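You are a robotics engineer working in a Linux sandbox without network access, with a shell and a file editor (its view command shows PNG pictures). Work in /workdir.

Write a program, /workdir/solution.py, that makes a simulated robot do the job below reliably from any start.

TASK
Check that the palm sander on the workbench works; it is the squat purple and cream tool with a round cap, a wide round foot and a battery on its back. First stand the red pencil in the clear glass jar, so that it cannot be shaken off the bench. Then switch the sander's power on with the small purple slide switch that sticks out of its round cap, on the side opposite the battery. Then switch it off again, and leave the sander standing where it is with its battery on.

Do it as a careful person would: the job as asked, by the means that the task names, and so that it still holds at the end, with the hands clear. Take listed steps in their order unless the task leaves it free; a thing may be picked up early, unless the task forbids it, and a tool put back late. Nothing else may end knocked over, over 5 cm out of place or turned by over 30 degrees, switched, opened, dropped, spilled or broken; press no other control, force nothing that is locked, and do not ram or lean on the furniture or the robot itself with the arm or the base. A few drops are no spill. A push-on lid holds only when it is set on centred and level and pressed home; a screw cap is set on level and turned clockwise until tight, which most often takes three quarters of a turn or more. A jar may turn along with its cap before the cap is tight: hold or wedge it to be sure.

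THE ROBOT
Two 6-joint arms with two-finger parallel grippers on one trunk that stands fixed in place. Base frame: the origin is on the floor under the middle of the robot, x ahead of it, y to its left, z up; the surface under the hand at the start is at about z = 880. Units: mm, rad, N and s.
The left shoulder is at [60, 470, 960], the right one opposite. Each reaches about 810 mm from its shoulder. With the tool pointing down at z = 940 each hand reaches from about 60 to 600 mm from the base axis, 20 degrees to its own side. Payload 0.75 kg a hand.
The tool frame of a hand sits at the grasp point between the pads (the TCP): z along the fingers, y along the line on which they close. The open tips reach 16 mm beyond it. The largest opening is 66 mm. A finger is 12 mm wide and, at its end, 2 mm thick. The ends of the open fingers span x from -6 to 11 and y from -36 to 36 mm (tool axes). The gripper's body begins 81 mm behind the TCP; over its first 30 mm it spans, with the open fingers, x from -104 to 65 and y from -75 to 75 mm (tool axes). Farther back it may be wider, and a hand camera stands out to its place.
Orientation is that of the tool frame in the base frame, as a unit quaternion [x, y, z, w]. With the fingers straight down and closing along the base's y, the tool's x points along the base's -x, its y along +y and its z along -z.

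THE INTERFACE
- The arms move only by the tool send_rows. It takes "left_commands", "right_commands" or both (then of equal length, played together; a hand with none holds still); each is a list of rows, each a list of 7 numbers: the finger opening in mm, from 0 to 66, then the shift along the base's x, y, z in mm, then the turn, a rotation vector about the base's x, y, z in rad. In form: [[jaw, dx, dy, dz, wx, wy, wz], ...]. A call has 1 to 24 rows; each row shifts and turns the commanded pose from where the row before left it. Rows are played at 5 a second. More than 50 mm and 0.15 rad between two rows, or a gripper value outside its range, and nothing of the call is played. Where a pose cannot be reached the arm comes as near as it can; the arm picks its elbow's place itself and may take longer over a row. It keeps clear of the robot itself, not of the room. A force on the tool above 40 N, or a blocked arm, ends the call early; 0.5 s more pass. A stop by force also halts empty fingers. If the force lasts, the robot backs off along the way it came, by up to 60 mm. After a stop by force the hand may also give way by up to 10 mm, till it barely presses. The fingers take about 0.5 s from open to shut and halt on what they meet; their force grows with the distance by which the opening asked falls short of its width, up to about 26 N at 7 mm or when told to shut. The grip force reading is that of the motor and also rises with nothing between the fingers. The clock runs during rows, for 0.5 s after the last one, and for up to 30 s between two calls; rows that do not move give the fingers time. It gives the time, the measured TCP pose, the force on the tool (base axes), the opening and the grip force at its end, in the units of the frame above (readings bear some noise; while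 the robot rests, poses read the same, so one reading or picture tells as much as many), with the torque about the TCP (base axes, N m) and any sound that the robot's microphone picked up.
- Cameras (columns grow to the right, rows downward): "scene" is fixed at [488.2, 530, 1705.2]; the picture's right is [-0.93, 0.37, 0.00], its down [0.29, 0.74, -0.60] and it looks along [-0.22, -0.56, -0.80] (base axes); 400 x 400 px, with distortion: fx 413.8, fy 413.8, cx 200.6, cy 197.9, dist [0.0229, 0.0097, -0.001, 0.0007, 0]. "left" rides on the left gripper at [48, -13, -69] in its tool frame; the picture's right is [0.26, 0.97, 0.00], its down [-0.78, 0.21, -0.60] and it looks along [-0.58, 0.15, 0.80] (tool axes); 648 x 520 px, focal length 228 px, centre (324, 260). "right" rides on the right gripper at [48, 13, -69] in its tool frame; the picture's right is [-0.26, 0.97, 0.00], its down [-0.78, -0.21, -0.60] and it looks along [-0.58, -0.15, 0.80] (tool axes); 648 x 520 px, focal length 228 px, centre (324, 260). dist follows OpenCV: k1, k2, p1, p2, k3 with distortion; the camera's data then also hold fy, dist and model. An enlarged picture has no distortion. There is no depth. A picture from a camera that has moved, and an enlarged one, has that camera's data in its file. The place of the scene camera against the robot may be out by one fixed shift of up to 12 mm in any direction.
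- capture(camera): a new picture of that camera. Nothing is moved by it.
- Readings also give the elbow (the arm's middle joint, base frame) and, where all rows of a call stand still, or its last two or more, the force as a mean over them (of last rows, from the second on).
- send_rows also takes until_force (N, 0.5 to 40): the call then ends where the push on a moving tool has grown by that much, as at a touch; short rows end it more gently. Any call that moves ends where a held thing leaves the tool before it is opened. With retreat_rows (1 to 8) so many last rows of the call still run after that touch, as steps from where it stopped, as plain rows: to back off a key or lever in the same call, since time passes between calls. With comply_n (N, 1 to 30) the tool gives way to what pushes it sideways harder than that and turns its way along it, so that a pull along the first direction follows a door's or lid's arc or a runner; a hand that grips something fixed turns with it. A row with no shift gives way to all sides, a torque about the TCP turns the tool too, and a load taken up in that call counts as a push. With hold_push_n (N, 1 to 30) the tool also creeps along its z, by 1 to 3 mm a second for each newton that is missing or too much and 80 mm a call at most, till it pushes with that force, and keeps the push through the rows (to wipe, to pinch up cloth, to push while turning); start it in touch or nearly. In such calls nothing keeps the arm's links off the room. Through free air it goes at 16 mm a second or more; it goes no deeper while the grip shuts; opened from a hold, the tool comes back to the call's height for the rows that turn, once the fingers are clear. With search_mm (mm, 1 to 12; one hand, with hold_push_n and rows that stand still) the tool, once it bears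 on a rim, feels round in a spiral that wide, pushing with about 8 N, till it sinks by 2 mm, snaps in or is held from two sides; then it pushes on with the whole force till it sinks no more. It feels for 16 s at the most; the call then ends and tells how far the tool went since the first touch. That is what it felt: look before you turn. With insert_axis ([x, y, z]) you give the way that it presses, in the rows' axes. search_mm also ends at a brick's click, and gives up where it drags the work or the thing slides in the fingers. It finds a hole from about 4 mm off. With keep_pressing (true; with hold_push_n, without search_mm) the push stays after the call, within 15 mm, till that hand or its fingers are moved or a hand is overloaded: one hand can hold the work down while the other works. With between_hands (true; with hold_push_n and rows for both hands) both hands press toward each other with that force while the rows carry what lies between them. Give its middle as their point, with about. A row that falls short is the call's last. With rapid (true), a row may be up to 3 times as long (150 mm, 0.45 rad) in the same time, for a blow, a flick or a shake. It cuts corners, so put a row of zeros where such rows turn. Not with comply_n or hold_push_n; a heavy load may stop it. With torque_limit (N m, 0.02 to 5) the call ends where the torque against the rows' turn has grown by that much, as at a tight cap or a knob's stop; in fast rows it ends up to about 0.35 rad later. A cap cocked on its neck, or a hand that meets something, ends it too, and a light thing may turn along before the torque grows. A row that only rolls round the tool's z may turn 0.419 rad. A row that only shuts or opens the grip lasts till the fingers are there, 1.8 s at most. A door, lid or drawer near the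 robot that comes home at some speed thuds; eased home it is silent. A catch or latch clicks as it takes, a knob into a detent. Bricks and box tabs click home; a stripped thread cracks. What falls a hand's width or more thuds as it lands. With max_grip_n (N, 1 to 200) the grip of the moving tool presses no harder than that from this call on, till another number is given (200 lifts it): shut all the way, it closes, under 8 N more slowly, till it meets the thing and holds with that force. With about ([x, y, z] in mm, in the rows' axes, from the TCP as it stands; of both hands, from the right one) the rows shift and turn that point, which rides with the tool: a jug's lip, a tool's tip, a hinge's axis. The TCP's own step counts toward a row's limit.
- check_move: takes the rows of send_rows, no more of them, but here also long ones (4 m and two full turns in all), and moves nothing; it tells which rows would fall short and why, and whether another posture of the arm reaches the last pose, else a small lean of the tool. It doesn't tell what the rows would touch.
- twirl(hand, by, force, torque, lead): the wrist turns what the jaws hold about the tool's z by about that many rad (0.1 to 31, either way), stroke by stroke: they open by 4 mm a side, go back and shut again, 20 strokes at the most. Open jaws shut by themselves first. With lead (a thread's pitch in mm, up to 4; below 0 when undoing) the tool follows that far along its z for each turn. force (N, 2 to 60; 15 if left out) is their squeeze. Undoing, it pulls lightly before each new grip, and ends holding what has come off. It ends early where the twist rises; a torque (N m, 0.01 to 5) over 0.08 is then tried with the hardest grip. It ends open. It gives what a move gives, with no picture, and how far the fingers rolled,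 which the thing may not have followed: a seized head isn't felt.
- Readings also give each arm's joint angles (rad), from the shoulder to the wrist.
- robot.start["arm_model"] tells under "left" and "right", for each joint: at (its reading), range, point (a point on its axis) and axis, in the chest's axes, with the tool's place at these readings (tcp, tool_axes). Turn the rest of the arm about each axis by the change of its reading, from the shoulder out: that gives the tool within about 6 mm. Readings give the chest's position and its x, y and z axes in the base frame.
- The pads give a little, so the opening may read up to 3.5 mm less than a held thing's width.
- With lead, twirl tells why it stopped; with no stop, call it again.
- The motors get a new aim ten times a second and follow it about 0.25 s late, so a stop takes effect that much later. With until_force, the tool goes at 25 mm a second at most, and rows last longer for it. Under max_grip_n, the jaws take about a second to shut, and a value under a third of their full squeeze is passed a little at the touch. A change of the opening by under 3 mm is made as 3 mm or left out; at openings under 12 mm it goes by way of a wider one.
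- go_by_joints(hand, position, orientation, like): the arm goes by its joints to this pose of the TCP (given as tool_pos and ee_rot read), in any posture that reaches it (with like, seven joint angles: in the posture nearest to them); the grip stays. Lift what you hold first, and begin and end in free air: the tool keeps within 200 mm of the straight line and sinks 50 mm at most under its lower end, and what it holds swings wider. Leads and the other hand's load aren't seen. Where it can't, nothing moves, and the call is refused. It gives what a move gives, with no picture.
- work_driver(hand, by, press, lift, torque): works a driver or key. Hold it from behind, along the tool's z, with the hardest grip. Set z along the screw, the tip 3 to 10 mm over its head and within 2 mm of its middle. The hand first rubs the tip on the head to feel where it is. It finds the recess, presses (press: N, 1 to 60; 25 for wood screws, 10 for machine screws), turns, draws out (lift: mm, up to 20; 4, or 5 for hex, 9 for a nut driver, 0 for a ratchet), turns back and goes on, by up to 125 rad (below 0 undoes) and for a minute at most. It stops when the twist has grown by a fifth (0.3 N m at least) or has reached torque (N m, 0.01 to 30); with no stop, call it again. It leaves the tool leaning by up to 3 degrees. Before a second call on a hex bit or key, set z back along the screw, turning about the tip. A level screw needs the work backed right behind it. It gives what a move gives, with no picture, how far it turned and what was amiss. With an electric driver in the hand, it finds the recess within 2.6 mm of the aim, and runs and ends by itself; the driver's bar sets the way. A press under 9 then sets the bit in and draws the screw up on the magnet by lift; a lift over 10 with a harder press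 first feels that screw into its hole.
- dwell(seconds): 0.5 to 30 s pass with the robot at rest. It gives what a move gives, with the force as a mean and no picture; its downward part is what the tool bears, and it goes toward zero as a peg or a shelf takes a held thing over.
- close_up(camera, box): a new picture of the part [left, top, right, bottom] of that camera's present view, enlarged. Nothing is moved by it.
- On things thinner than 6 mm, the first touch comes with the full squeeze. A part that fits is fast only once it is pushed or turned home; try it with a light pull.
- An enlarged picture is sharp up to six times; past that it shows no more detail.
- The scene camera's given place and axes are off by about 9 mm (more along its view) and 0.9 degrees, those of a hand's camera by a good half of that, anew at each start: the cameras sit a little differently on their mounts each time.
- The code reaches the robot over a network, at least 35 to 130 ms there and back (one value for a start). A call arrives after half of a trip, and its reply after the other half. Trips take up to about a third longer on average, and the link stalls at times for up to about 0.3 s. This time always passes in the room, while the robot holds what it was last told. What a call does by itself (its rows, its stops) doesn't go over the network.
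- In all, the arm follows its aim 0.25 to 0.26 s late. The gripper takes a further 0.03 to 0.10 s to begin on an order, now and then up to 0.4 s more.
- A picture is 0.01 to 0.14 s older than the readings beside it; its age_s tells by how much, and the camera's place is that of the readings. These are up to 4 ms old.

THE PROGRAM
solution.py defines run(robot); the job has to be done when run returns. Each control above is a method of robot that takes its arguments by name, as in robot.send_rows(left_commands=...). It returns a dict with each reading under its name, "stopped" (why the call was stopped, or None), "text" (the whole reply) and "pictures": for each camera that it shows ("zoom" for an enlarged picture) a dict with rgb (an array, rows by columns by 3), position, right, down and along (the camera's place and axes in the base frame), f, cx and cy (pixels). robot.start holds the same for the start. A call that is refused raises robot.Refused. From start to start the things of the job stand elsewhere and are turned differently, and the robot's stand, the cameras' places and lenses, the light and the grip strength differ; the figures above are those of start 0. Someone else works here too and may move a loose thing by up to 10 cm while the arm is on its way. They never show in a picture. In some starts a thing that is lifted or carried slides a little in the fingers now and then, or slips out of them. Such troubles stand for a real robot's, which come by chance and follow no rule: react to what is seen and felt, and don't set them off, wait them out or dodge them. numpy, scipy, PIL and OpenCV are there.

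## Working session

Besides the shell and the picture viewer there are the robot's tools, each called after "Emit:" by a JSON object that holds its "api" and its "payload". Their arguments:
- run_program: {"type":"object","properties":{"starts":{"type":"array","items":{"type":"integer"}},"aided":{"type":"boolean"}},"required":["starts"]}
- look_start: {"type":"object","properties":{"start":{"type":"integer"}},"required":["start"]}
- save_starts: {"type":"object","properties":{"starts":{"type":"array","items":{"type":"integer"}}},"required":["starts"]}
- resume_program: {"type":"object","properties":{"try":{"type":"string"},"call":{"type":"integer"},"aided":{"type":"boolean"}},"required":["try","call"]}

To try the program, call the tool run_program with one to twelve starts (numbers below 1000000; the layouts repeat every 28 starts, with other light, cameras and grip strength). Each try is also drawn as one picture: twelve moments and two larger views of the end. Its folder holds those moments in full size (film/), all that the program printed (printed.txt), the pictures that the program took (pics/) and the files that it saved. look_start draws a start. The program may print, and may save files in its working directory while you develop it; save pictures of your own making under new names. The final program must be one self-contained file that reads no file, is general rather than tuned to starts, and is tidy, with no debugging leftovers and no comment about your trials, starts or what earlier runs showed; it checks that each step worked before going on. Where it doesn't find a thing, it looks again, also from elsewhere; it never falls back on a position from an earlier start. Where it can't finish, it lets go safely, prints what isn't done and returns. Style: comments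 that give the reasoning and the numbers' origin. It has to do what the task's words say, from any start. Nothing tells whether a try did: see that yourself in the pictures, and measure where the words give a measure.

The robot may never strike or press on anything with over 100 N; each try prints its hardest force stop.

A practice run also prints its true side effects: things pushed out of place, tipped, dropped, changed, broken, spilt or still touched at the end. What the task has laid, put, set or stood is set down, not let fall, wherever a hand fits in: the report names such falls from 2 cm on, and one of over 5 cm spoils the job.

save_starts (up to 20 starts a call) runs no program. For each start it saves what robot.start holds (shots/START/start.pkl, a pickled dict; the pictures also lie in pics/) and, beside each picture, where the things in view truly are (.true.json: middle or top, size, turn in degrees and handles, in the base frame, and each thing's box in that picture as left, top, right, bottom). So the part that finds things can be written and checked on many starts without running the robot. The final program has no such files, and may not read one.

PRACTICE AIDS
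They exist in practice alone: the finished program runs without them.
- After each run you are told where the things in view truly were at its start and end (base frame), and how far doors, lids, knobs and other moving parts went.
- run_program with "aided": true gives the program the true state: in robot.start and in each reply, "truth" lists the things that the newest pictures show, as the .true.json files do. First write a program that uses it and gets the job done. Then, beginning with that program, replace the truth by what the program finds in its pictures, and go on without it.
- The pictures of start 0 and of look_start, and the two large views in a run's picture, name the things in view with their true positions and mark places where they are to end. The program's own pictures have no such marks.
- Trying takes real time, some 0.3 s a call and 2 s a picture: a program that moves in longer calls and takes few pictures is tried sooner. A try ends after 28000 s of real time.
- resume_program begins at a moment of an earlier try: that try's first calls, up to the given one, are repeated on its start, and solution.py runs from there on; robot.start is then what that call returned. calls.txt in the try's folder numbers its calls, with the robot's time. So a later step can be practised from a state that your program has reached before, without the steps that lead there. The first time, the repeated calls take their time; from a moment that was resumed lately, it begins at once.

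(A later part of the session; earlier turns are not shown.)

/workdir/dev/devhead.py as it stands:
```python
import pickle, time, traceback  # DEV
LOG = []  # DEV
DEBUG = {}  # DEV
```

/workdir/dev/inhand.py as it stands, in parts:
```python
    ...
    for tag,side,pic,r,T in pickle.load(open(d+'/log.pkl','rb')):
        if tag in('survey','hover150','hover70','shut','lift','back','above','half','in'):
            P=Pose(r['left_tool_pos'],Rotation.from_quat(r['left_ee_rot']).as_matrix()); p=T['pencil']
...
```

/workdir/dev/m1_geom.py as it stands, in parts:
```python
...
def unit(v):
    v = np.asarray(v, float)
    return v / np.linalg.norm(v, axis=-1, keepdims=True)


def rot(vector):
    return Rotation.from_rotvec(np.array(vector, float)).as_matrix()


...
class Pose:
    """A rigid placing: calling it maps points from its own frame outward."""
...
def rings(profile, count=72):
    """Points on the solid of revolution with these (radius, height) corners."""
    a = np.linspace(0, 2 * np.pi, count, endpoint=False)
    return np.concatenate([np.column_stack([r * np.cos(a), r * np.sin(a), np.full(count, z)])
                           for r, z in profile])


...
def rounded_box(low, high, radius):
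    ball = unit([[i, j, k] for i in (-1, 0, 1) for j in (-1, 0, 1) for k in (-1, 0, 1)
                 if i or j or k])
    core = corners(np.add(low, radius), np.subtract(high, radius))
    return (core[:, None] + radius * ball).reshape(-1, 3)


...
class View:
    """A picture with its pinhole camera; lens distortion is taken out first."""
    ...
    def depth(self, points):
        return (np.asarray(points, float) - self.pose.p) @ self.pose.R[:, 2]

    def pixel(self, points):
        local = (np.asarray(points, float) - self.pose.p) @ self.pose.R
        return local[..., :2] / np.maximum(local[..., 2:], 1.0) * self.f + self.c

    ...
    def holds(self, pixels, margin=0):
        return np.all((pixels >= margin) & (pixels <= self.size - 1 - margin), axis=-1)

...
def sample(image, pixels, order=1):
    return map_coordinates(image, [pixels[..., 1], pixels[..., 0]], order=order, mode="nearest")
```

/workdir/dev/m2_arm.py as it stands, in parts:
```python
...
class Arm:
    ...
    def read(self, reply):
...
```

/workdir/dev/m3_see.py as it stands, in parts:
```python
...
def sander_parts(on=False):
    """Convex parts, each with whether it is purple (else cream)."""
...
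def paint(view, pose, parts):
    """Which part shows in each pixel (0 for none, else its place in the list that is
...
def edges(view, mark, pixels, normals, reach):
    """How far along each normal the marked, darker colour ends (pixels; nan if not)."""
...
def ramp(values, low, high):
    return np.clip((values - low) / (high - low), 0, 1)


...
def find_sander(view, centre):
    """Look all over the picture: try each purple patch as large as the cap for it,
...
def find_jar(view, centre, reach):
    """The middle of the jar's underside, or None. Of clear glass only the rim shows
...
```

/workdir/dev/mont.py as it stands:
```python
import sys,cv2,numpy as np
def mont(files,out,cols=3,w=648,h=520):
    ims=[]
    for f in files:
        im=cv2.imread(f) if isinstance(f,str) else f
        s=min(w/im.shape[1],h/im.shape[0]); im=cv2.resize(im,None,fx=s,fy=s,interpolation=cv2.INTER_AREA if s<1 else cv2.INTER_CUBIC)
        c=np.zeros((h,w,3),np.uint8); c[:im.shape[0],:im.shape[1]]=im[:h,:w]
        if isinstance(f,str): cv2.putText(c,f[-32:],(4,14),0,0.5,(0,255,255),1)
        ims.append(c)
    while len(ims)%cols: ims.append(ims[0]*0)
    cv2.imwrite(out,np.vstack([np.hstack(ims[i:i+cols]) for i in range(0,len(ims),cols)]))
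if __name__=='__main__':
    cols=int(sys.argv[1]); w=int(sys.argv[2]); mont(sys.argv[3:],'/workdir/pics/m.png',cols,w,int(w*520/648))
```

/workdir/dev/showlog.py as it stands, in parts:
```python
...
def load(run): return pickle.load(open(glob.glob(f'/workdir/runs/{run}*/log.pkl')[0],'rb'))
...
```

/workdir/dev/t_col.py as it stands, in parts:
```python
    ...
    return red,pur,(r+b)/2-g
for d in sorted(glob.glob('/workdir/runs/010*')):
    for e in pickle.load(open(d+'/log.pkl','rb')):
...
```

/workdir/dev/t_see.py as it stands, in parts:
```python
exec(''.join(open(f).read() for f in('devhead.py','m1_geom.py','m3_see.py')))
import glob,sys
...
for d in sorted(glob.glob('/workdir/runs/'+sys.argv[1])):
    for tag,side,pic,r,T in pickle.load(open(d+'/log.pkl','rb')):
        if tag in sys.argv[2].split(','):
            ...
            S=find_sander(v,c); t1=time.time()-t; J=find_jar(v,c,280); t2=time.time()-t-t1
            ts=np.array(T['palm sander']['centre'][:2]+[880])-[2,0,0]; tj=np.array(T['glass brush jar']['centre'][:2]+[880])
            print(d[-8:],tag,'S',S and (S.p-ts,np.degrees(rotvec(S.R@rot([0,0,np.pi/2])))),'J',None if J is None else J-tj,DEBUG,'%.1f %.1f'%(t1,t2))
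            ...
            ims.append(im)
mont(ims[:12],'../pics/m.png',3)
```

View /workdir/pics/m.png

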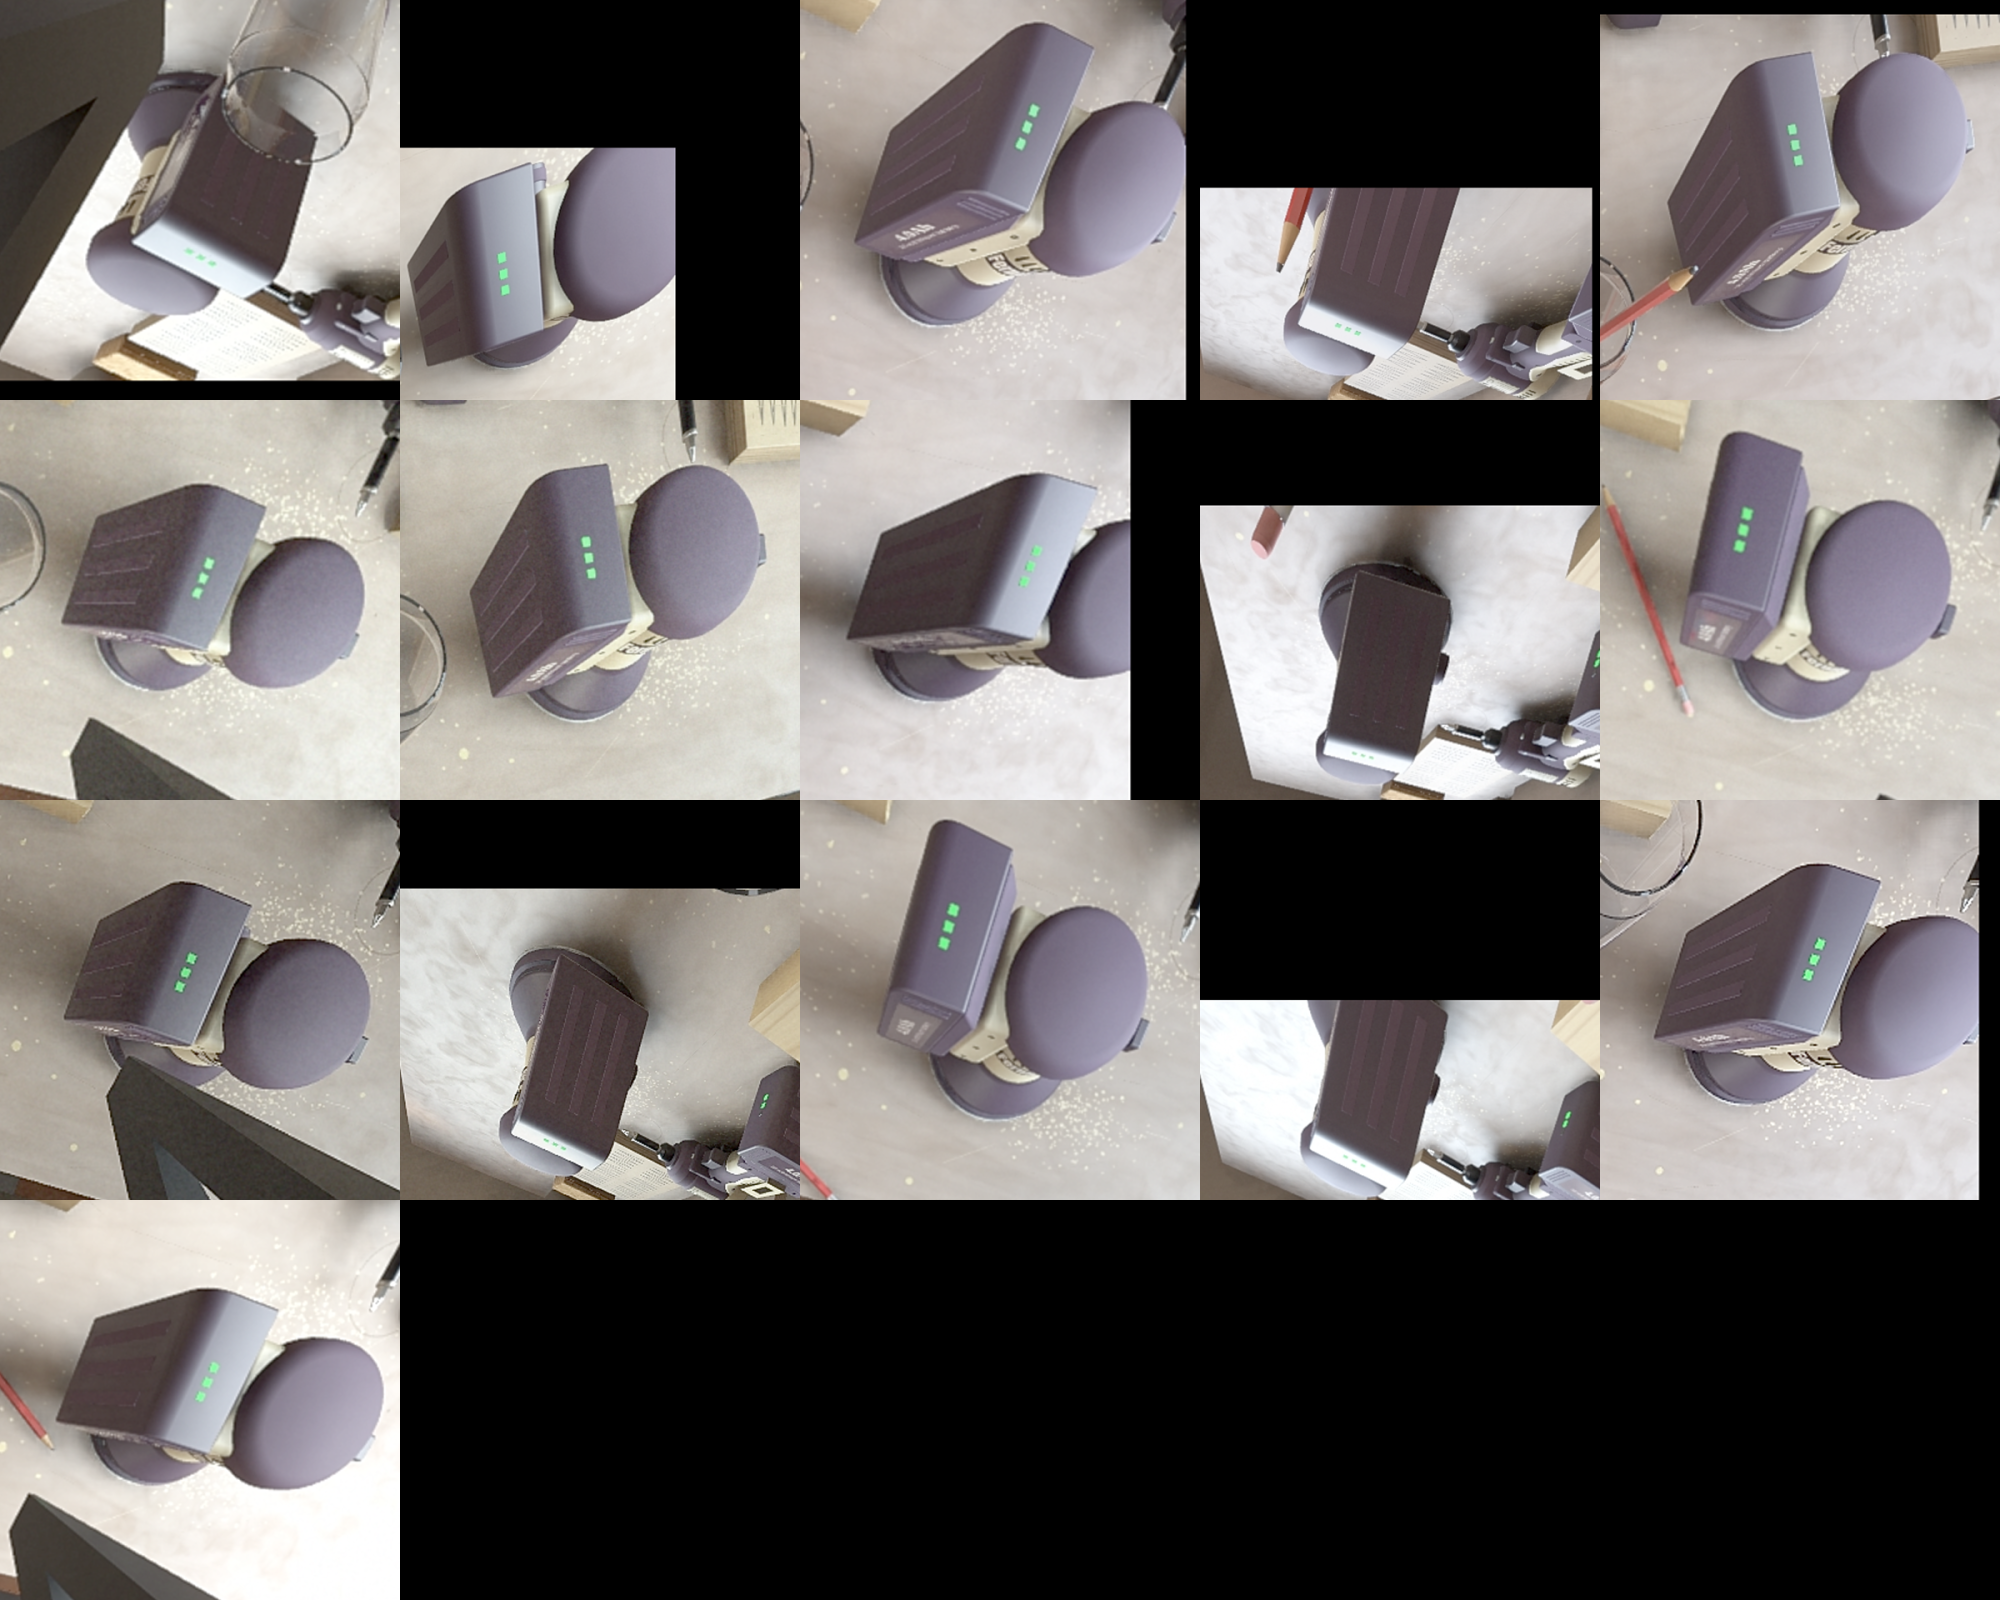

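```bash
cd /workdir/dev; cat > fit_batt.py <<'E'
exec(''.join(open(f).read() for f in('devhead.py','m1_geom.py','m3_see.py')))
import glob,sys
from mont import mont
np.set_printoptions(precision=1,suppress=True,linewidth=200)
m=dict(bx0=-101,bx1=-59,by=36,bz0=36,bz1=148,br=14,sx0=-52,sy=28,sz0=44,sz1=124,pr=12,pz=36,py=66)
def parts_of(m):
    P=sander_parts()
    P[1]=(rings([(m['pr'], 38), (m['pr'], m['py'])], 24)[:, [0, 2, 1]] + [0, 0, m['pz']],True)
    P[4]=(rounded_box((m['sx0'],-m['sy'],m['sz0']),(-28,m['sy'],m['sz1']),4),False)
    a=np.linspace(0,np.pi/2,5)
    prof=[(m['bx0'],m['bz0']),(m['bx1'],m['bz0']),(m['bx1'],m['bz1'])]+[(m['bx0']+m['br']*(1-np.cos(t)),m['bz1']-m['br']*(1-np.sin(t))) for t in a]
    P[6]=(np.array([(x,y,z) for x,z in prof for y in(-m['by'],m['by'])]),True)
    return P
def outl(view,pose,parts):
    labels,order=paint(view,pose,parts); marks=np.array([False]+[k for _,k in order]); off=np.cumsum([0]+[len(p) for p,_ in parts]); out=[]
    for label,(points,marked) in enumerate(order,1):
        o=off[[i for i,(p,_) in enumerate(parts) if p is points][0]]
        px=view.pixel(pose(points)); hull=cv2.convexHull(px.astype(np.float32),returnPoints=False)[:,0]; hull=np.r_[hull,hull[0]]
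        run=np.r_[0,np.cumsum(np.linalg.norm(np.diff(px[hull],axis=0),axis=1))]; st=np.arange(0,run[-1]-.5,4); k=np.searchsorted(run,st,'right')-1
        t=(st-run[k])/(run[k+1]-run[k]); at=px[hull[k]]*(1-t[:,None])+px[hull[k+1]]*t[:,None]
        n=unit(np.diff(px[hull],axis=0))[k][:,::-1]*[1,-1]
        i,ou=(sample(labels,at+d*n,order=0) for d in(-3,3)); keep=view.holds(at,6)&(i==label)&(ou<label)&(marks[ou]!=marked)
        out.append(np.c_[hull[k]+o,hull[k+1]+o,t,at,n*(1 if marked else -1)][keep])
    return np.concatenate(out)
V=[]
for d in sorted(glob.glob('/workdir/runs/010*')+glob.glob('/workdir/runs/009*')):
    for tag,side,pic,r,T in pickle.load(open(d+'/log.pkl','rb')):
        if tag in ('survey','hover150','back','check','away'):
            v=View(pic); ts=np.array(T['palm sander']['centre'][:2]+[880])-[2,0,0]
            if v.depth(ts+[0,0,120])<60 or not v.holds(v.pixel(ts+[0,30,120]),20): continue
            S=find_sander(v,ts)
            if S: V.append([v,S,tag])
for d in sorted(glob.glob('/workdir/runs/008*')+glob.glob('/workdir/runs/007*')):
    try:
        L=pickle.load(open(d+'/log.pkl','rb')); print(d,len(L),[type(x) for x in L[0]])
        for e in L[2:5]:
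            v=View(e[1]); ts=np.array([t for t in e[2]['truth'] if t['name']=='palm sander'][0]['centre'][:2]+[880])
            S=find_sander(v,ts); print(S and S.p-ts,DEBUG)
            if S: V.append([v,S,'r'])
    except Exception as ex: print(ex)
print(len(V)); keys=list(m); m0=np.array([m[k] for k in keys],float); X=np.zeros((len(V),6))
def P(S,x): return Pose(S.p+x[:3],rot(x[3:])@S.R)
from scipy.sparse import lil_matrix
for reach in (10,6,4,3,3):
    parts=parts_of(m); Ms=[]
    for (v,S,_),x in zip(V,X):
        O=outl(v,P(S,x),parts); o=edges(v,ramp(v.purple,0,.06),O[:,3:5],O[:,5:7],reach); O[:,3:5]+=o[:,None]*O[:,5:7]; Ms.append(O[np.isfinite(o)])
    def f(x):
        A=np.concatenate([p for p,_ in parts_of(dict(zip(keys,x)))]); XX=x[len(keys):].reshape(-1,6); r=[]
        for (v,S,_),xx,M in zip(V,XX,Ms):
            px=v.pixel(P(S,xx)(A)); u=px[M[:,0].astype(int)]*(1-M[:,2:3])+px[M[:,1].astype(int)]*M[:,2:3]; r.append(np.sum((u-M[:,3:5])*M[:,5:7],1))
        return np.concatenate(r+[(x[:len(keys)]-m0)*.1,(XX*[.02,.02,.02,5,5,5]).ravel()])
    x=np.r_[[m[k] for k in keys],X.ravel()]; sp=lil_matrix((len(f(x)),len(x))); o=0; K=len(keys)
    for i,M in enumerate(Ms): sp[o:o+len(M),:K]=1; sp[o:o+len(M),K+6*i:K+6*i+6]=1; o+=len(M)
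    for j in range(len(x)): sp[o+j,j]=1
    s=least_squares(f,x,jac_sparsity=sp,loss='cauchy',f_scale=max(.6,reach/5),x_scale=np.r_[np.ones(K),np.tile([1,1,1,.01,.01,.01],len(V))],max_nfev=25)
    m=dict(zip(keys,s.x)); X=s.x[K:].reshape(-1,6); print({k:round(float(a),1) for k,a in m.items()},np.median(np.abs(s.fun)))
ims=[]
for (v,S,tag),x in zip(V,X):
    S=P(S,x); c=v.pixel(S([-30,0,80])); s=v.f[0]/v.depth(S([-30,0,80]))*130
    M=np.array([[240/s,0,240-c[0]*240/s],[0,240/s,240-c[1]*240/s]])
    im=cv2.warpAffine((255*(v.rgb[...,::-1]/255.)**0.6).astype(np.uint8),M,(480,480),flags=cv2.INTER_CUBIC)
    for u in outl(v,S,parts_of(m))[:,3:5]: cv2.circle(im,tuple(np.round(M@np.r_[u,1]).astype(int)),1,(0,255,0),-1)
    ims.append(im)
mont([ims[i] for i in (2,4,6,8,9,12,15,-1) ],'../pics/m.png',4,480,480)
E
python3 fit_batt.py
```

```text
/workdir/runs/007_start2 13 [<class 'str'>, <class 'dict'>, <class 'dict'>, <class 'numpy.ndarray'>, <class 'numpy.ndarray'>]
[-8.  -7.  -1.4] {'guess': [(0.64, array([399., -89.])), (0.46, array([393.,   1.]))], 'share': np.float64(0.5846560846560847)}
[-7.7 -6.  -0.9] {'guess': [(0.54, array([405., -89.])), (0.52, array([414.,  58.]))], 'share': np.float64(0.5297029702970297)}
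[-7.5 -5.6 -0.5] {'guess': [(0.56, array([402., -89.])), (0.42, array([396.,  13.]))], 'share': np.float64(0.5452322738386308)}
/workdir/runs/008_start2 15 [<class 'str'>, <class 'dict'>, <class 'dict'>, <class 'numpy.ndarray'>, <class 'numpy.ndarray'>]
[-8.2 -7.4 -2.2] {'guess': [(0.63, array([399., -89.])), (0.56, array([399.,  19.]))], 'share': np.float64(0.5493333333333333)}
None {'guess': [(0.46, array([414.,  58.])), (0.38, array([396.,   7.]))], 'share': np.float64(0.5493333333333333)}
[-7.2 -5.3 -0.6] {'guess': [(0.55, array([399., -89.])), (0.41, array([393.,  16.]))], 'share': np.float64(0.43005181347150256)}
21
{'bx0': -100.2, 'bx1': -58.7, 'by': 35.3, 'bz0': 36.8, 'bz1': 148.0, 'br': 13.3, 'sx0': -52.0, 'sy': 28.1, 'sz0': 44.0, 'sz1': 124.0, 'pr': 10.5, 'pz': 34.0, 'py': 64.6} 0.4502228187989994
{'bx0': -100.2, 'bx1': -58.6, 'by': 35.2, 'bz0': 37.3, 'bz1': 147.9, 'br': 12.9, 'sx0': -52.0, 'sy': 28.2, 'sz0': 44.0, 'sz1': 124.0, 'pr': 10.0, 'pz': 33.5, 'py': 64.5} 0.3573005168313577
{'bx0': -100.3, 'bx1': -58.6, 'by': 35.2, 'bz0': 37.7, 'bz1': 147.8, 'br': 12.7, 'sx0': -52.0, 'sy': 28.2, 'sz0': 44.0, 'sz1': 124.0, 'pr': 9.8, 'pz': 33.2, 'py': 64.6} 0.30973114364391197
{'bx0': -100.3, 'bx1': -58.4, 'by': 35.2, 'bz0': 38.0, 'bz1': 147.8, 'br': 12.6, 'sx0': -52.0, 'sy': 28.2, 'sz0': 44.0, 'sz1': 124.0, 'pr': 9.6, 'pz': 33.1, 'py': 64.7} 0.2792588142211425
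{'bx0': -100.4, 'bx1': -58.3, 'by': 35.2, 'bz0': 38.2, 'bz1': 147.9, 'br': 12.5, 'sx0': -52.0, 'sy': 28.2, 'sz0': 44.0, 'sz1': 124.0, 'pr': 9.6, 'pz': 33.0, 'py': 64.8} 0.2679327217654699
```

View /workdir/pics/m.png

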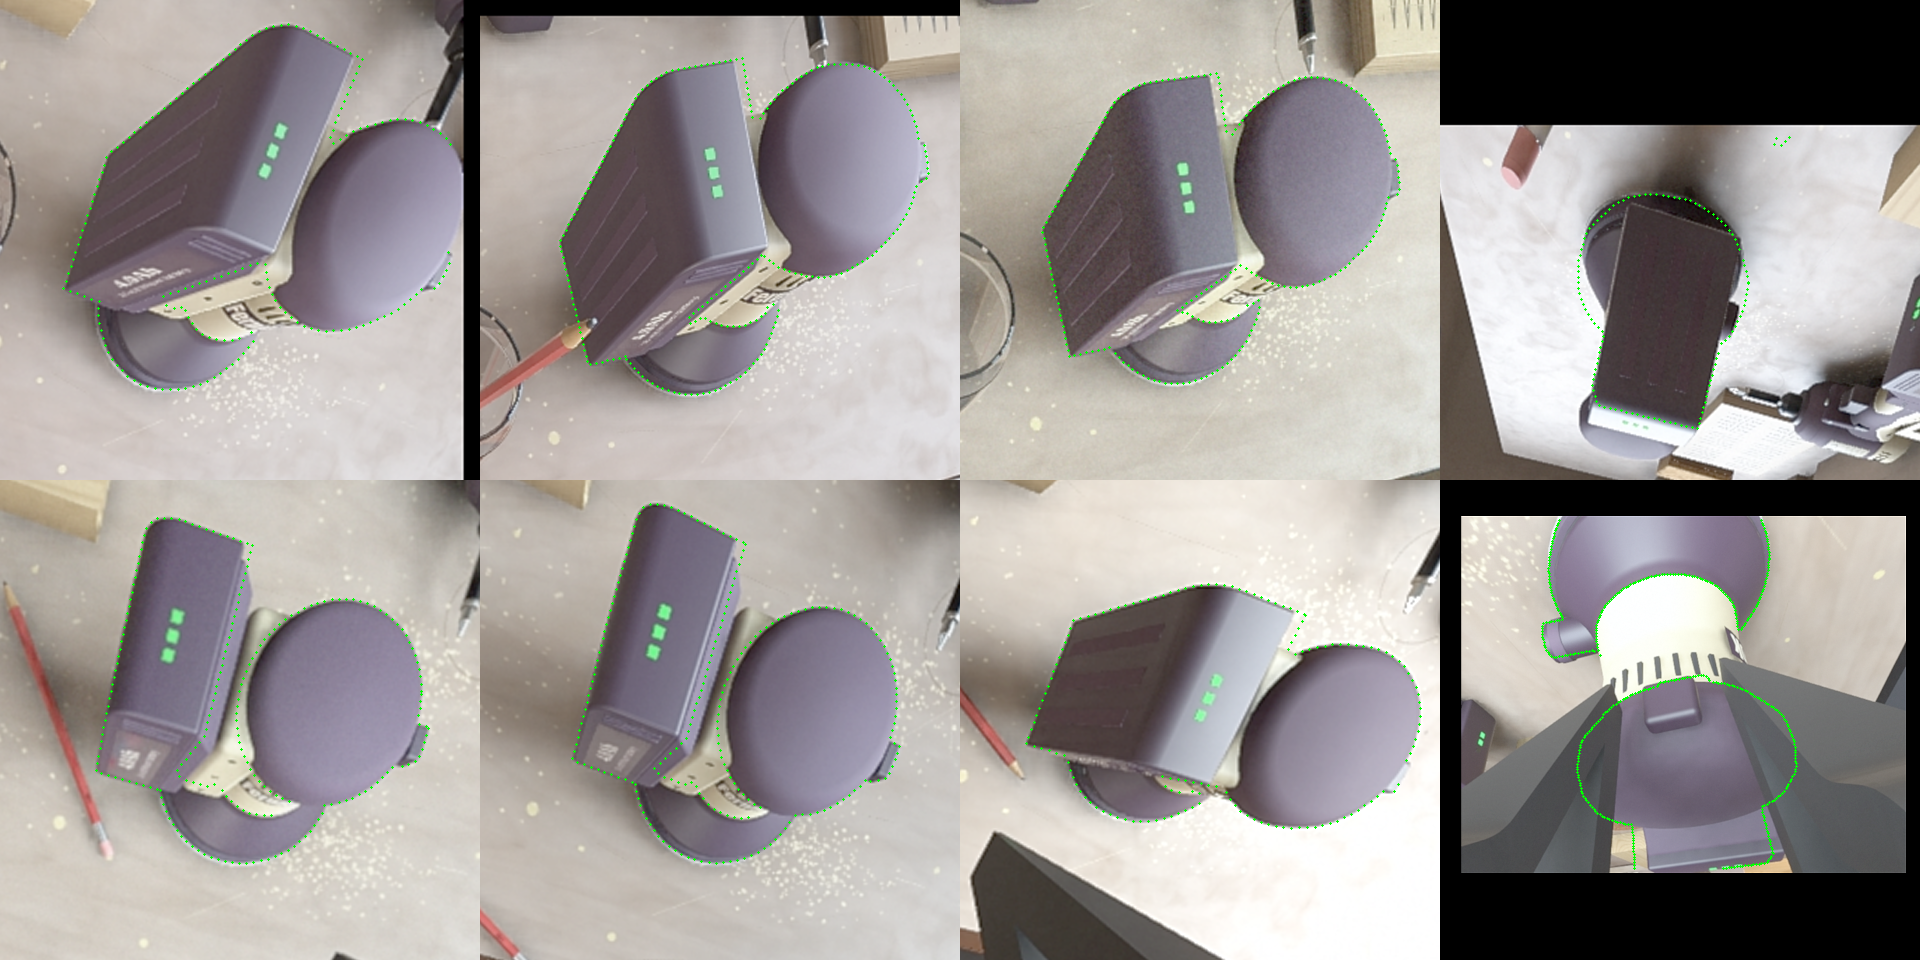

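```bash
cd /workdir/dev; cat > t_jar0.py <<'E'
exec(''.join(open(f).read() for f in('devhead.py','m1_geom.py','m3_see.py')))
import glob,sys
from mont import mont
np.set_printoptions(precision=1,suppress=True,linewidth=200)
RIM_RADIUS=30
ims=[]
for d in sorted(glob.glob('/workdir/runs/010*')+glob.glob('/workdir/runs/009*')):
    for tag,side,pic,r,T in pickle.load(open(d+'/log.pkl','rb')):
        if tag in ('back','check'):
            v=View(pic); tj=np.array(T['glass brush jar']['centre'][:2]+[880]); DEBUG.clear()
            J=find_jar(v,tj,120); print(d[-8:],tag,None if J is None else J-tj,DEBUG)
            c=v.pixel(tj+[0,0,80]); s=v.f[0]/v.depth(tj+[0,0,80])*90
            M=np.array([[200/s,0,200-c[0]*200/s],[0,200/s,200-c[1]*200/s]])
            ims.append(cv2.warpAffine(v.rgb[...,::-1].copy(),M,(400,400),flags=cv2.INTER_CUBIC))
mont(ims[:20],'../pics/m.png',5,400,400)
E
python3 t_jar0.py
```

```text
9_start1 back None {'jar': (0.28, np.int64(30), 0.24)}
9_start1 check [14.5  7.5  0. ] {'jar': (0.98, np.int64(30), 0.18)}
9_start2 back None {'jar': (0.31, np.int64(30), 0.27)}
9_start2 check [16.5  1.5  0. ] {'jar': (0.82, np.int64(32), 0.34)}
start100 back [-0.5 16.5  0. ] {'jar': (0.63, np.int64(29), 0.25)}
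start100 check [-2.5 16.5  0. ] {'jar': (0.87, np.int64(29), 0.25)}
start101 back [-3.5 33.5  0. ] {'jar': (0.45, np.int64(28), 0.25)}
start101 check [17.5 23.5  0. ] {'jar': (0.87, np.int64(30), 0.22)}
start102 back [ 4.5 -8.5  0. ] {'jar': (0.74, np.int64(31), 0.25)}
start102 check [-10.5  -3.5   0. ] {'jar': (0.92, np.int64(30), 0.3)}
start103 back [  0.5 -14.5   0. ] {'jar': (0.49, np.int64(32), 0.28)}
start103 check [-4.5 -9.5  0. ] {'jar': (0.94, np.int64(31), 0.27)}
start104 back [ -1.5 -19.5   0. ] {'jar': (0.44, np.int64(30), 0.33)}
start104 check [ -9.5 -11.5   0. ] {'jar': (0.97, np.int64(31), 0.21)}
start105 back [-7.5  2.5  0. ] {'jar': (0.69, np.int64(30), 0.25)}
start105 check [-4.5  9.5  0. ] {'jar': (0.92, np.int64(30), 0.17)}
start106 back [  5.5 -12.5   0. ] {'jar': (0.61, np.int64(32), 0.24)}
start106 check [-10.5  -0.5   0. ] {'jar': (0.96, np.int64(31), 0.27)}
start107 back [ 0.5 10.5  0. ] {'jar': (0.78, np.int64(30), 0.34)}
start107 check [10.5  3.5  0. ] {'jar': (0.99, np.int64(31), 0.3)}
```

View /workdir/pics/m.png

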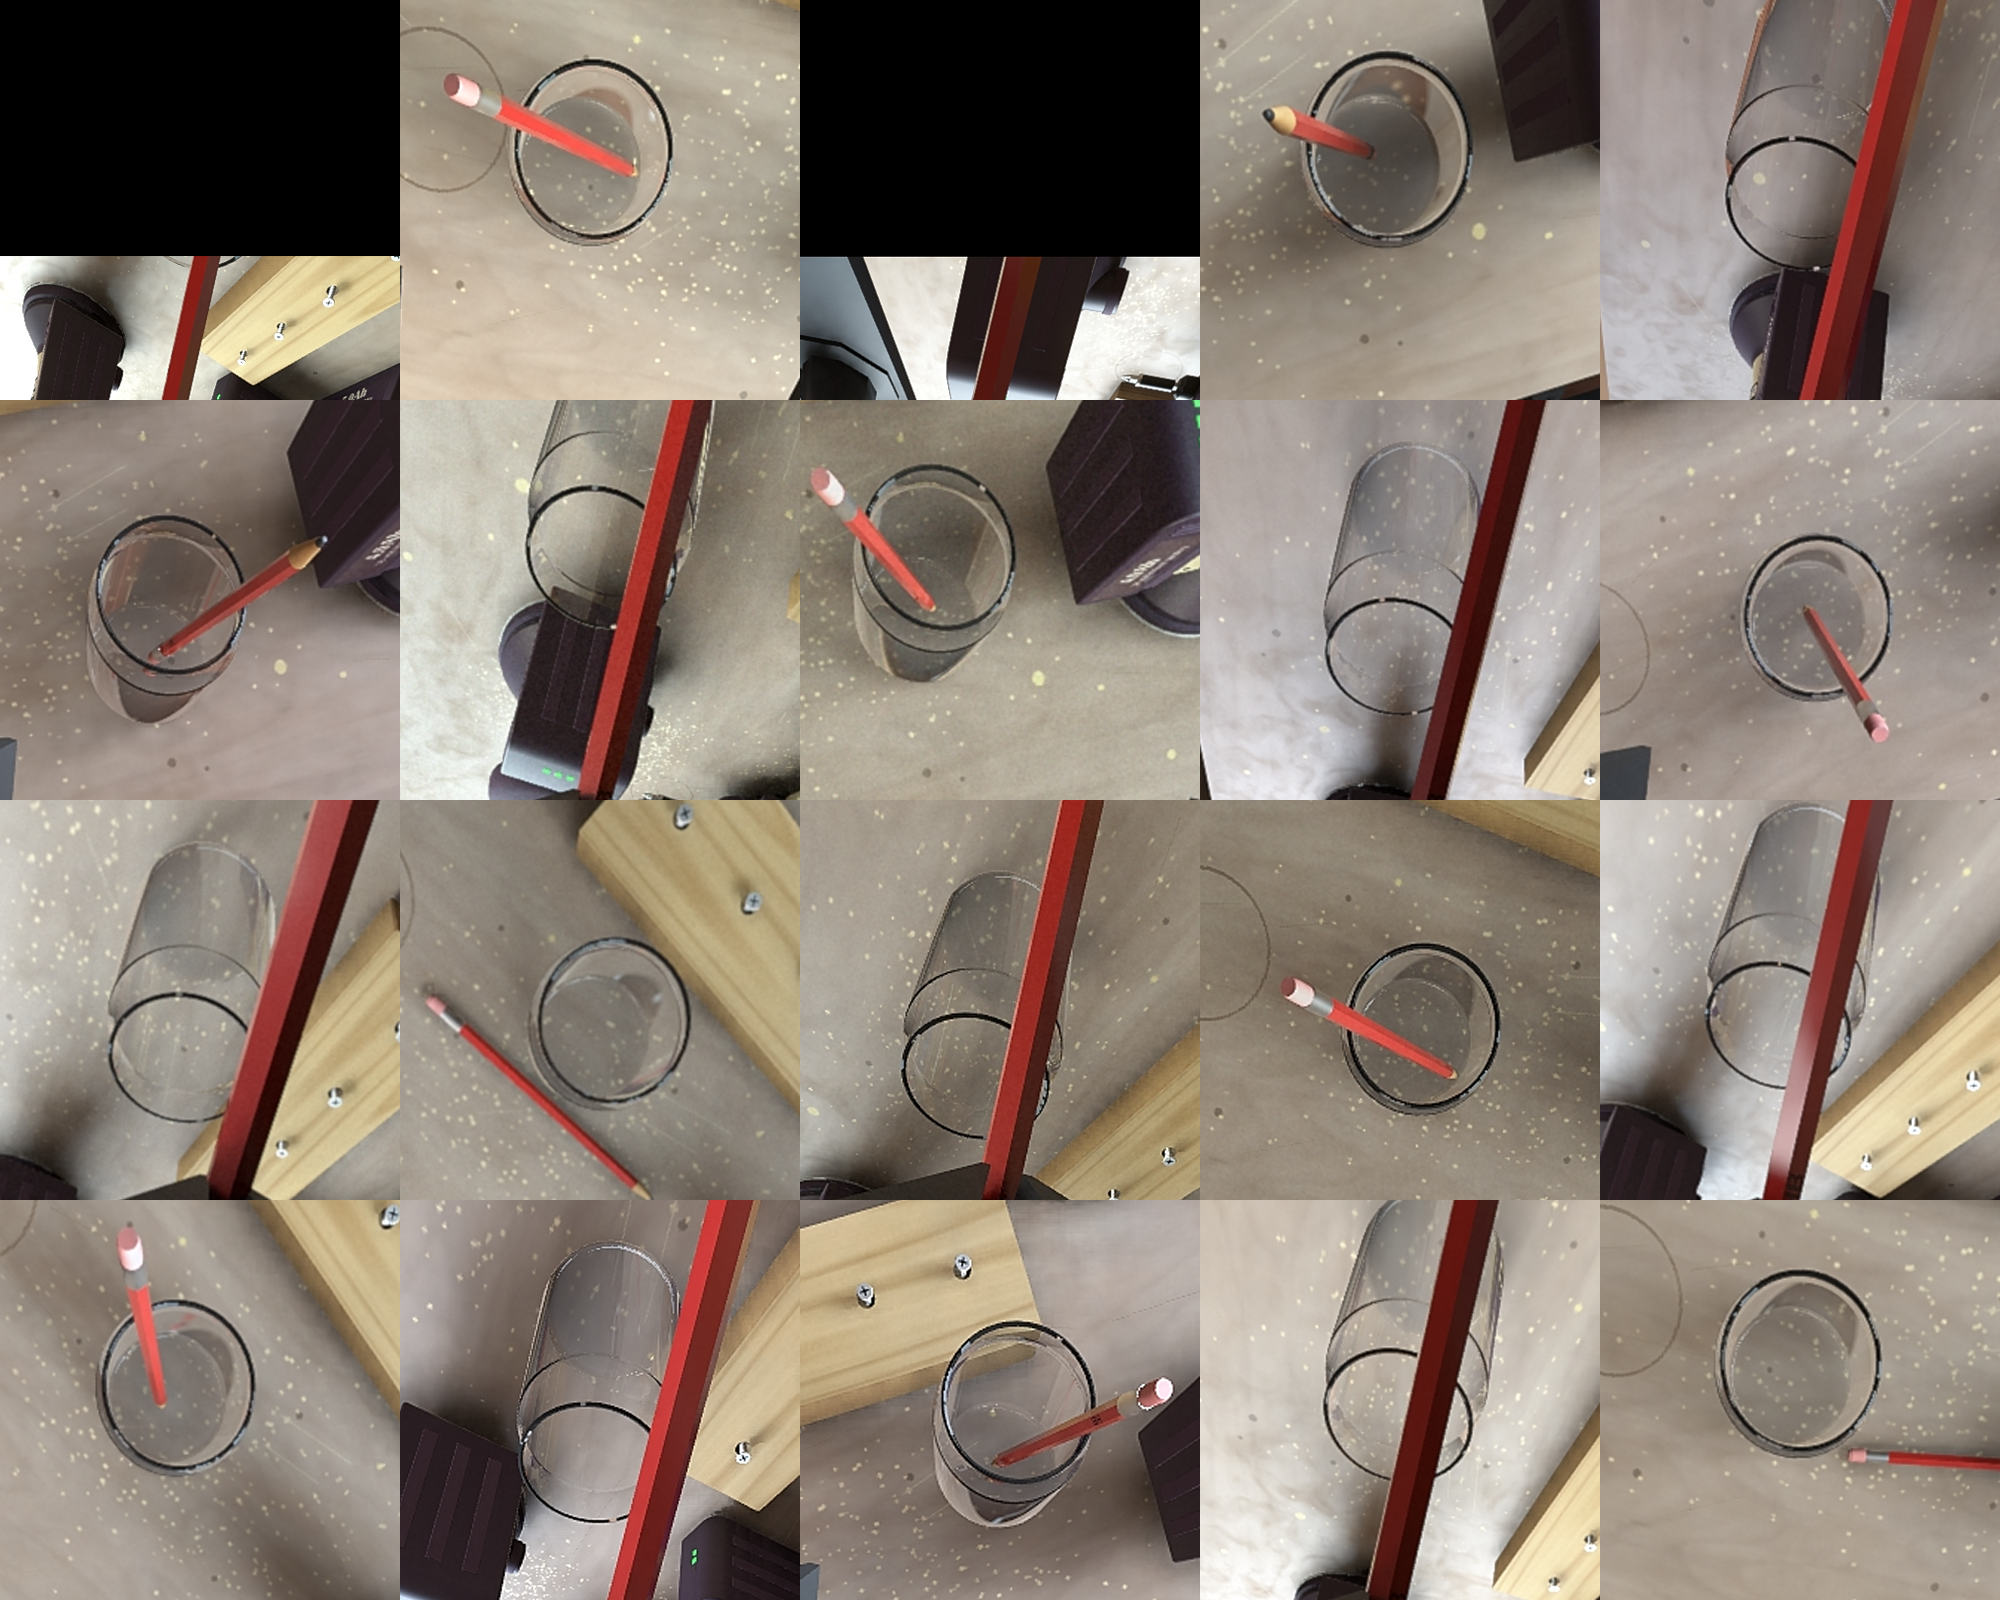

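```bash
cd /workdir/runs/008_start2; grep -E "^(pinch|press|slide| [0-9]|calib|fit| None)" printed.txt | cut -c1-330 | tail -32; ls pics | tail -22
```

```text
calib [-1.35  3.4  -3.13] [-0.68  0.56  0.17] 0.2761602949844369
fit [399.77 -85.99 876.07] [ 0.08 -1.58  1.37] 0.25011790536126405 tip in sander [ 66.72  -2.11 178.51]
fit [399.68 -84.72 876.3 ] [ 0.11 -1.5   1.39] 0.16460379794060812 tip in sander [ 56.14  -3.63 134.81]
fit [399.75 -84.36 876.62] [ 0.14 -1.31  1.41] 0.13136211457436597 tip in sander [ 50.65  -4.88 119.2 ]
fit [399.88 -84.37 877.06] [ 0.14 -1.25  1.36] 0.1570705766408801 tip in sander [ 47.97  -4.86 112.06]
fit [399.62 -84.25 876.96] [ 0.14 -1.22  1.37] 0.14409446359414912 tip in sander [ 47.72  -3.47 112.29]
pinch 19.2 [('palm sander', [402.0, -80.0, 952.0], -90.0, None), ('sander switch', [396.0, -125.0, 1002.0], None, 0.3), ('pencil', [336.0, 248.0, 884.0], 168.0, None)] {'stopped': None, 'right_tool_pos': [396.8, -132.4, 1006.5], 'right_ft_force': [5.9, 5.1, -0.6], 'right_opening': 15.2, 'right_finger_force': 20.3} []
fit [399.93 -84.37 876.59] [ 0.06 -1.41  1.75] 0.10514892042633457 tip in sander [ 48.06  -4.42 112.7 ]
press 20.7 [('palm sander', [403.0, -80.0, 951.0], -90.0, None), ('sander switch', [396.0, -125.0, 1002.0], None, 0.5), ('pencil', [336.0, 248.0, 884.0], 168.0, None)] {'stopped': None, 'right_tool_pos': [397.0, -132.5, 1006.2], 'right_ft_force': [11.2, 8.2, 12.8], 'right_opening': 15.2, 'right_finger_force': 19.4} []
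fit [399.74 -84.34 876.39] [ 0.06 -1.37  2.12] 0.10012786232466811 tip in sander [ 47.92  -4.14 112.67]
slide 21.6 [('palm sander', [403.0, -80.0, 951.0], -90.0, None), ('sander switch', [397.0, -125.0, 1002.0], None, 0.5), ('pencil', [336.0, 248.0, 884.0], 168.0, None)] {'stopped': None, 'right_tool_pos': [397.1, -132.5, 1006.3], 'right_ft_force': [-1.8, -0.6, 7.5], 'right_opening': 15.2, 'right_finger_force': 19.5} []
fit [399.74 -84.33 876.46] [ 0.03 -1.37  2.14] 0.11525364062298825 tip in sander [ 47.9   -4.14 112.7 ]
slide 22.5 [('palm sander', [403.0, -80.0, 951.0], -90.0, None), ('sander switch', [397.0, -125.0, 1002.0], None, 0.9), ('pencil', [336.0, 248.0, 884.0], 168.0, None)] {'stopped': None, 'right_tool_pos': [397.5, -132.6, 1006.3], 'right_ft_force': [-14.5, -8.6, 0.2], 'right_opening': 15.2, 'right_finger_force': 19.7} []
fit [400.07 -84.27 876.51] [-0.01 -1.33  2.67] 0.09675613136479018 tip in sander [ 47.9   -4.58 112.69]
slide 23.5 [('palm sander', [403.0, -80.0, 951.0], -90.0, None), ('sander switch', [400.0, -125.0, 1001.0], None, 3.8), ('pencil', [336.0, 248.0, 884.0], 168.0, None)] {'stopped': None, 'right_tool_pos': [400.6, -132.6, 1005.9], 'right_ft_force': [-13.6, -8.1, 2.1], 'right_opening': 15.2, 'right_finger_force': 19.0} []
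fit [400.55 -84.22 876.57] [ 0.06 -1.25  2.76] 0.1002162723070822 tip in sander [ 47.77  -1.85 112.33]
slide 24.4 [('palm sander', [402.0, -80.0, 951.0], -90.0, None), ('sander switch', [405.0, -125.0, 1001.0], None, 9.0), ('pencil', [336.0, 248.0, 884.0], 168.0, None)] {'stopped': None, 'right_tool_pos': [404.9, -132.7, 1005.3], 'right_ft_force': [-12.9, -10.0, 4.8], 'right_opening': 15.2, 'right_finger_force': 19.1} ['heard: cl
fit [399.85 -84.47 876.23] [ 0.1  -1.26  2.9 ] 0.1491471342891621 tip in sander [ 47.82   3.24 112.06]
slide 25.3 [('palm sander', [403.0, -80.0, 951.0], -90.0, None), ('sander switch', [405.0, -125.0, 1002.0], None, 9.0), ('pencil', [336.0, 248.0, 884.0], 168.0, None)] {'stopped': None, 'right_tool_pos': [405.6, -132.5, 1005.8], 'right_ft_force': [-18.6, -13.4, 5.4], 'right_opening': 15.2, 'right_finger_force': 19.1} []
fit [400.42 -84.26 876.82] [-0.03 -1.21  3.01] 0.14636254973595877 tip in sander [ 47.72   3.02 112.03]
slide 26.2 [('palm sander', [404.0, -80.0, 951.0], -89.0, None), ('sander switch', [407.0, -125.0, 1002.0], None, 9.0), ('pencil', [336.0, 248.0, 884.0], 168.0, None)] {'stopped': None, 'right_tool_pos': [407.5, -132.3, 1005.9], 'right_ft_force': [-21.7, -14.9, 6.4], 'right_opening': 15.2, 'right_finger_force': 19.9} []
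fit [401.55 -84.23 876.53] [-0.01 -1.24  4.01] 0.1633633841626131 tip in sander [ 47.7    3.03 112.4 ]
 30.4 [('palm sander', [404.0, -80.0, 951.0], -89.0, None), ('sander switch', [407.0, -125.0, 1002.0], None, 9.0), ('pencil', [336.0, 248.0, 884.0], 168.0, None)] {'stopped': None, 'right_tool_pos': [407.6, -132.4, 1005.6], 'right_ft_force': [2.9, 2.7, 2.0], 'right_opening': 59.5, 'right_finger_force': 0.0} []
 None [('palm sander', [404.0, -80.0, 951.0], -89.0, None), ('sander switch', [407.0, -125.0, 1002.0], None, 9.0), ('pencil', [336.0, 248.0, 884.0], 168.0, None)] {'stopped': None} ['taken']
 32.1 [('palm sander', [404.0, -80.0, 951.0], -89.0, None), ('sander switch', [407.0, -125.0, 1002.0], None, 9.0), ('pencil', [336.0, 248.0, 884.0], 168.0, None)] {'stopped': None, 'right_tool_pos': [407.6, -132.5, 1005.5], 'right_ft_force': [2.3, 2.2, 2.3], 'right_opening': 59.5, 'right_finger_force': 0.0} []
 None [('palm sander', [404.0, -80.0, 951.0], -89.0, None), ('sander switch', [407.0, -125.0, 1002.0], None, 9.0), ('pencil', [336.0, 248.0, 884.0], 168.0, None)] {'stopped': None} ['taken']
 33.7 [('palm sander', [404.0, -80.0, 951.0], -89.0, None), ('sander switch', [407.0, -125.0, 1002.0], None, 9.0), ('pencil', [336.0, 248.0, 884.0], 168.0, None)] {'stopped': None, 'right_tool_pos': [407.6, -132.5, 1005.4], 'right_ft_force': [2.9, 2.0, 1.5], 'right_opening': 59.5, 'right_finger_force': 0.2} []
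 None [('palm sander', [404.0, -80.0, 951.0], -89.0, None), ('sander switch', [407.0, -125.0, 1002.0], None, 9.0), ('pencil', [336.0, 248.0, 884.0], 168.0, None)] {'stopped': None} ['taken']
 35.4 [('palm sander', [404.0, -80.0, 951.0], -89.0, None), ('sander switch', [407.0, -125.0, 1002.0], None, 9.0), ('pencil', [336.0, 248.0, 884.0], 168.0, None)] {'stopped': None, 'right_tool_pos': [407.4, -132.6, 1005.4], 'right_ft_force': [1.8, 1.8, 1.3], 'right_opening': 59.5, 'right_finger_force': 0.0} []
 None [('palm sander', [404.0, -80.0, 951.0], -89.0, None), ('sander switch', [407.0, -125.0, 1002.0], None, 9.0), ('pencil', [336.0, 248.0, 884.0], 168.0, None)] {'stopped': None} ['taken']
 37.0 [('palm sander', [404.0, -80.0, 951.0], -89.0, None), ('sander switch', [407.0, -125.0, 1002.0], None, 9.0), ('pencil', [336.0, 248.0, 884.0], 168.0, None)] {'stopped': None, 'right_tool_pos': [407.4, -132.6, 1005.3], 'right_ft_force': [1.2, 1.8, 2.1], 'right_opening': 59.5, 'right_finger_force': 0.0} []
 None [('palm sander', [404.0, -80.0, 951.0], -89.0, None), ('sander switch', [407.0, -125.0, 1002.0], None, 9.0), ('pencil', [336.0, 248.0, 884.0], 168.0, None)] {'stopped': None} ['taken']
026_zoom.json
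026_zoom.png
029_zoom.json
029_zoom.png
031_zoom.json
031_zoom.png
033_zoom.json
033_zoom.png
035_zoom.json
035_zoom.png
037_zoom.json
037_zoom.png
041_scene.json
041_scene.png
043_scene.json
043_scene.png
045_scene.json
045_scene.png
047_scene.json
047_scene.png
049_scene.json
049_scene.png
```

```bash
cd /workdir/dev; python3 - <<'E'
import pickle,cv2,numpy as np,glob
from mont import mont
L=pickle.load(open('/workdir/runs/008_start2/log.pkl','rb'))
ims=[e[1]['rgb'][...,::-1].copy() for e in (L[2],L[7],L[-1])]
for e in pickle.load(open(glob.glob('/workdir/runs/010_start100/log.pkl')[0],'rb')):
    if e[0] in('hover150','hover70','hover20','down','shut') and len(ims)<8: ims.append(e[2]['rgb'][...,::-1].copy())
mont(ims,'../pics/m.png',4,480,385)
E
```

```text
(no output)
```

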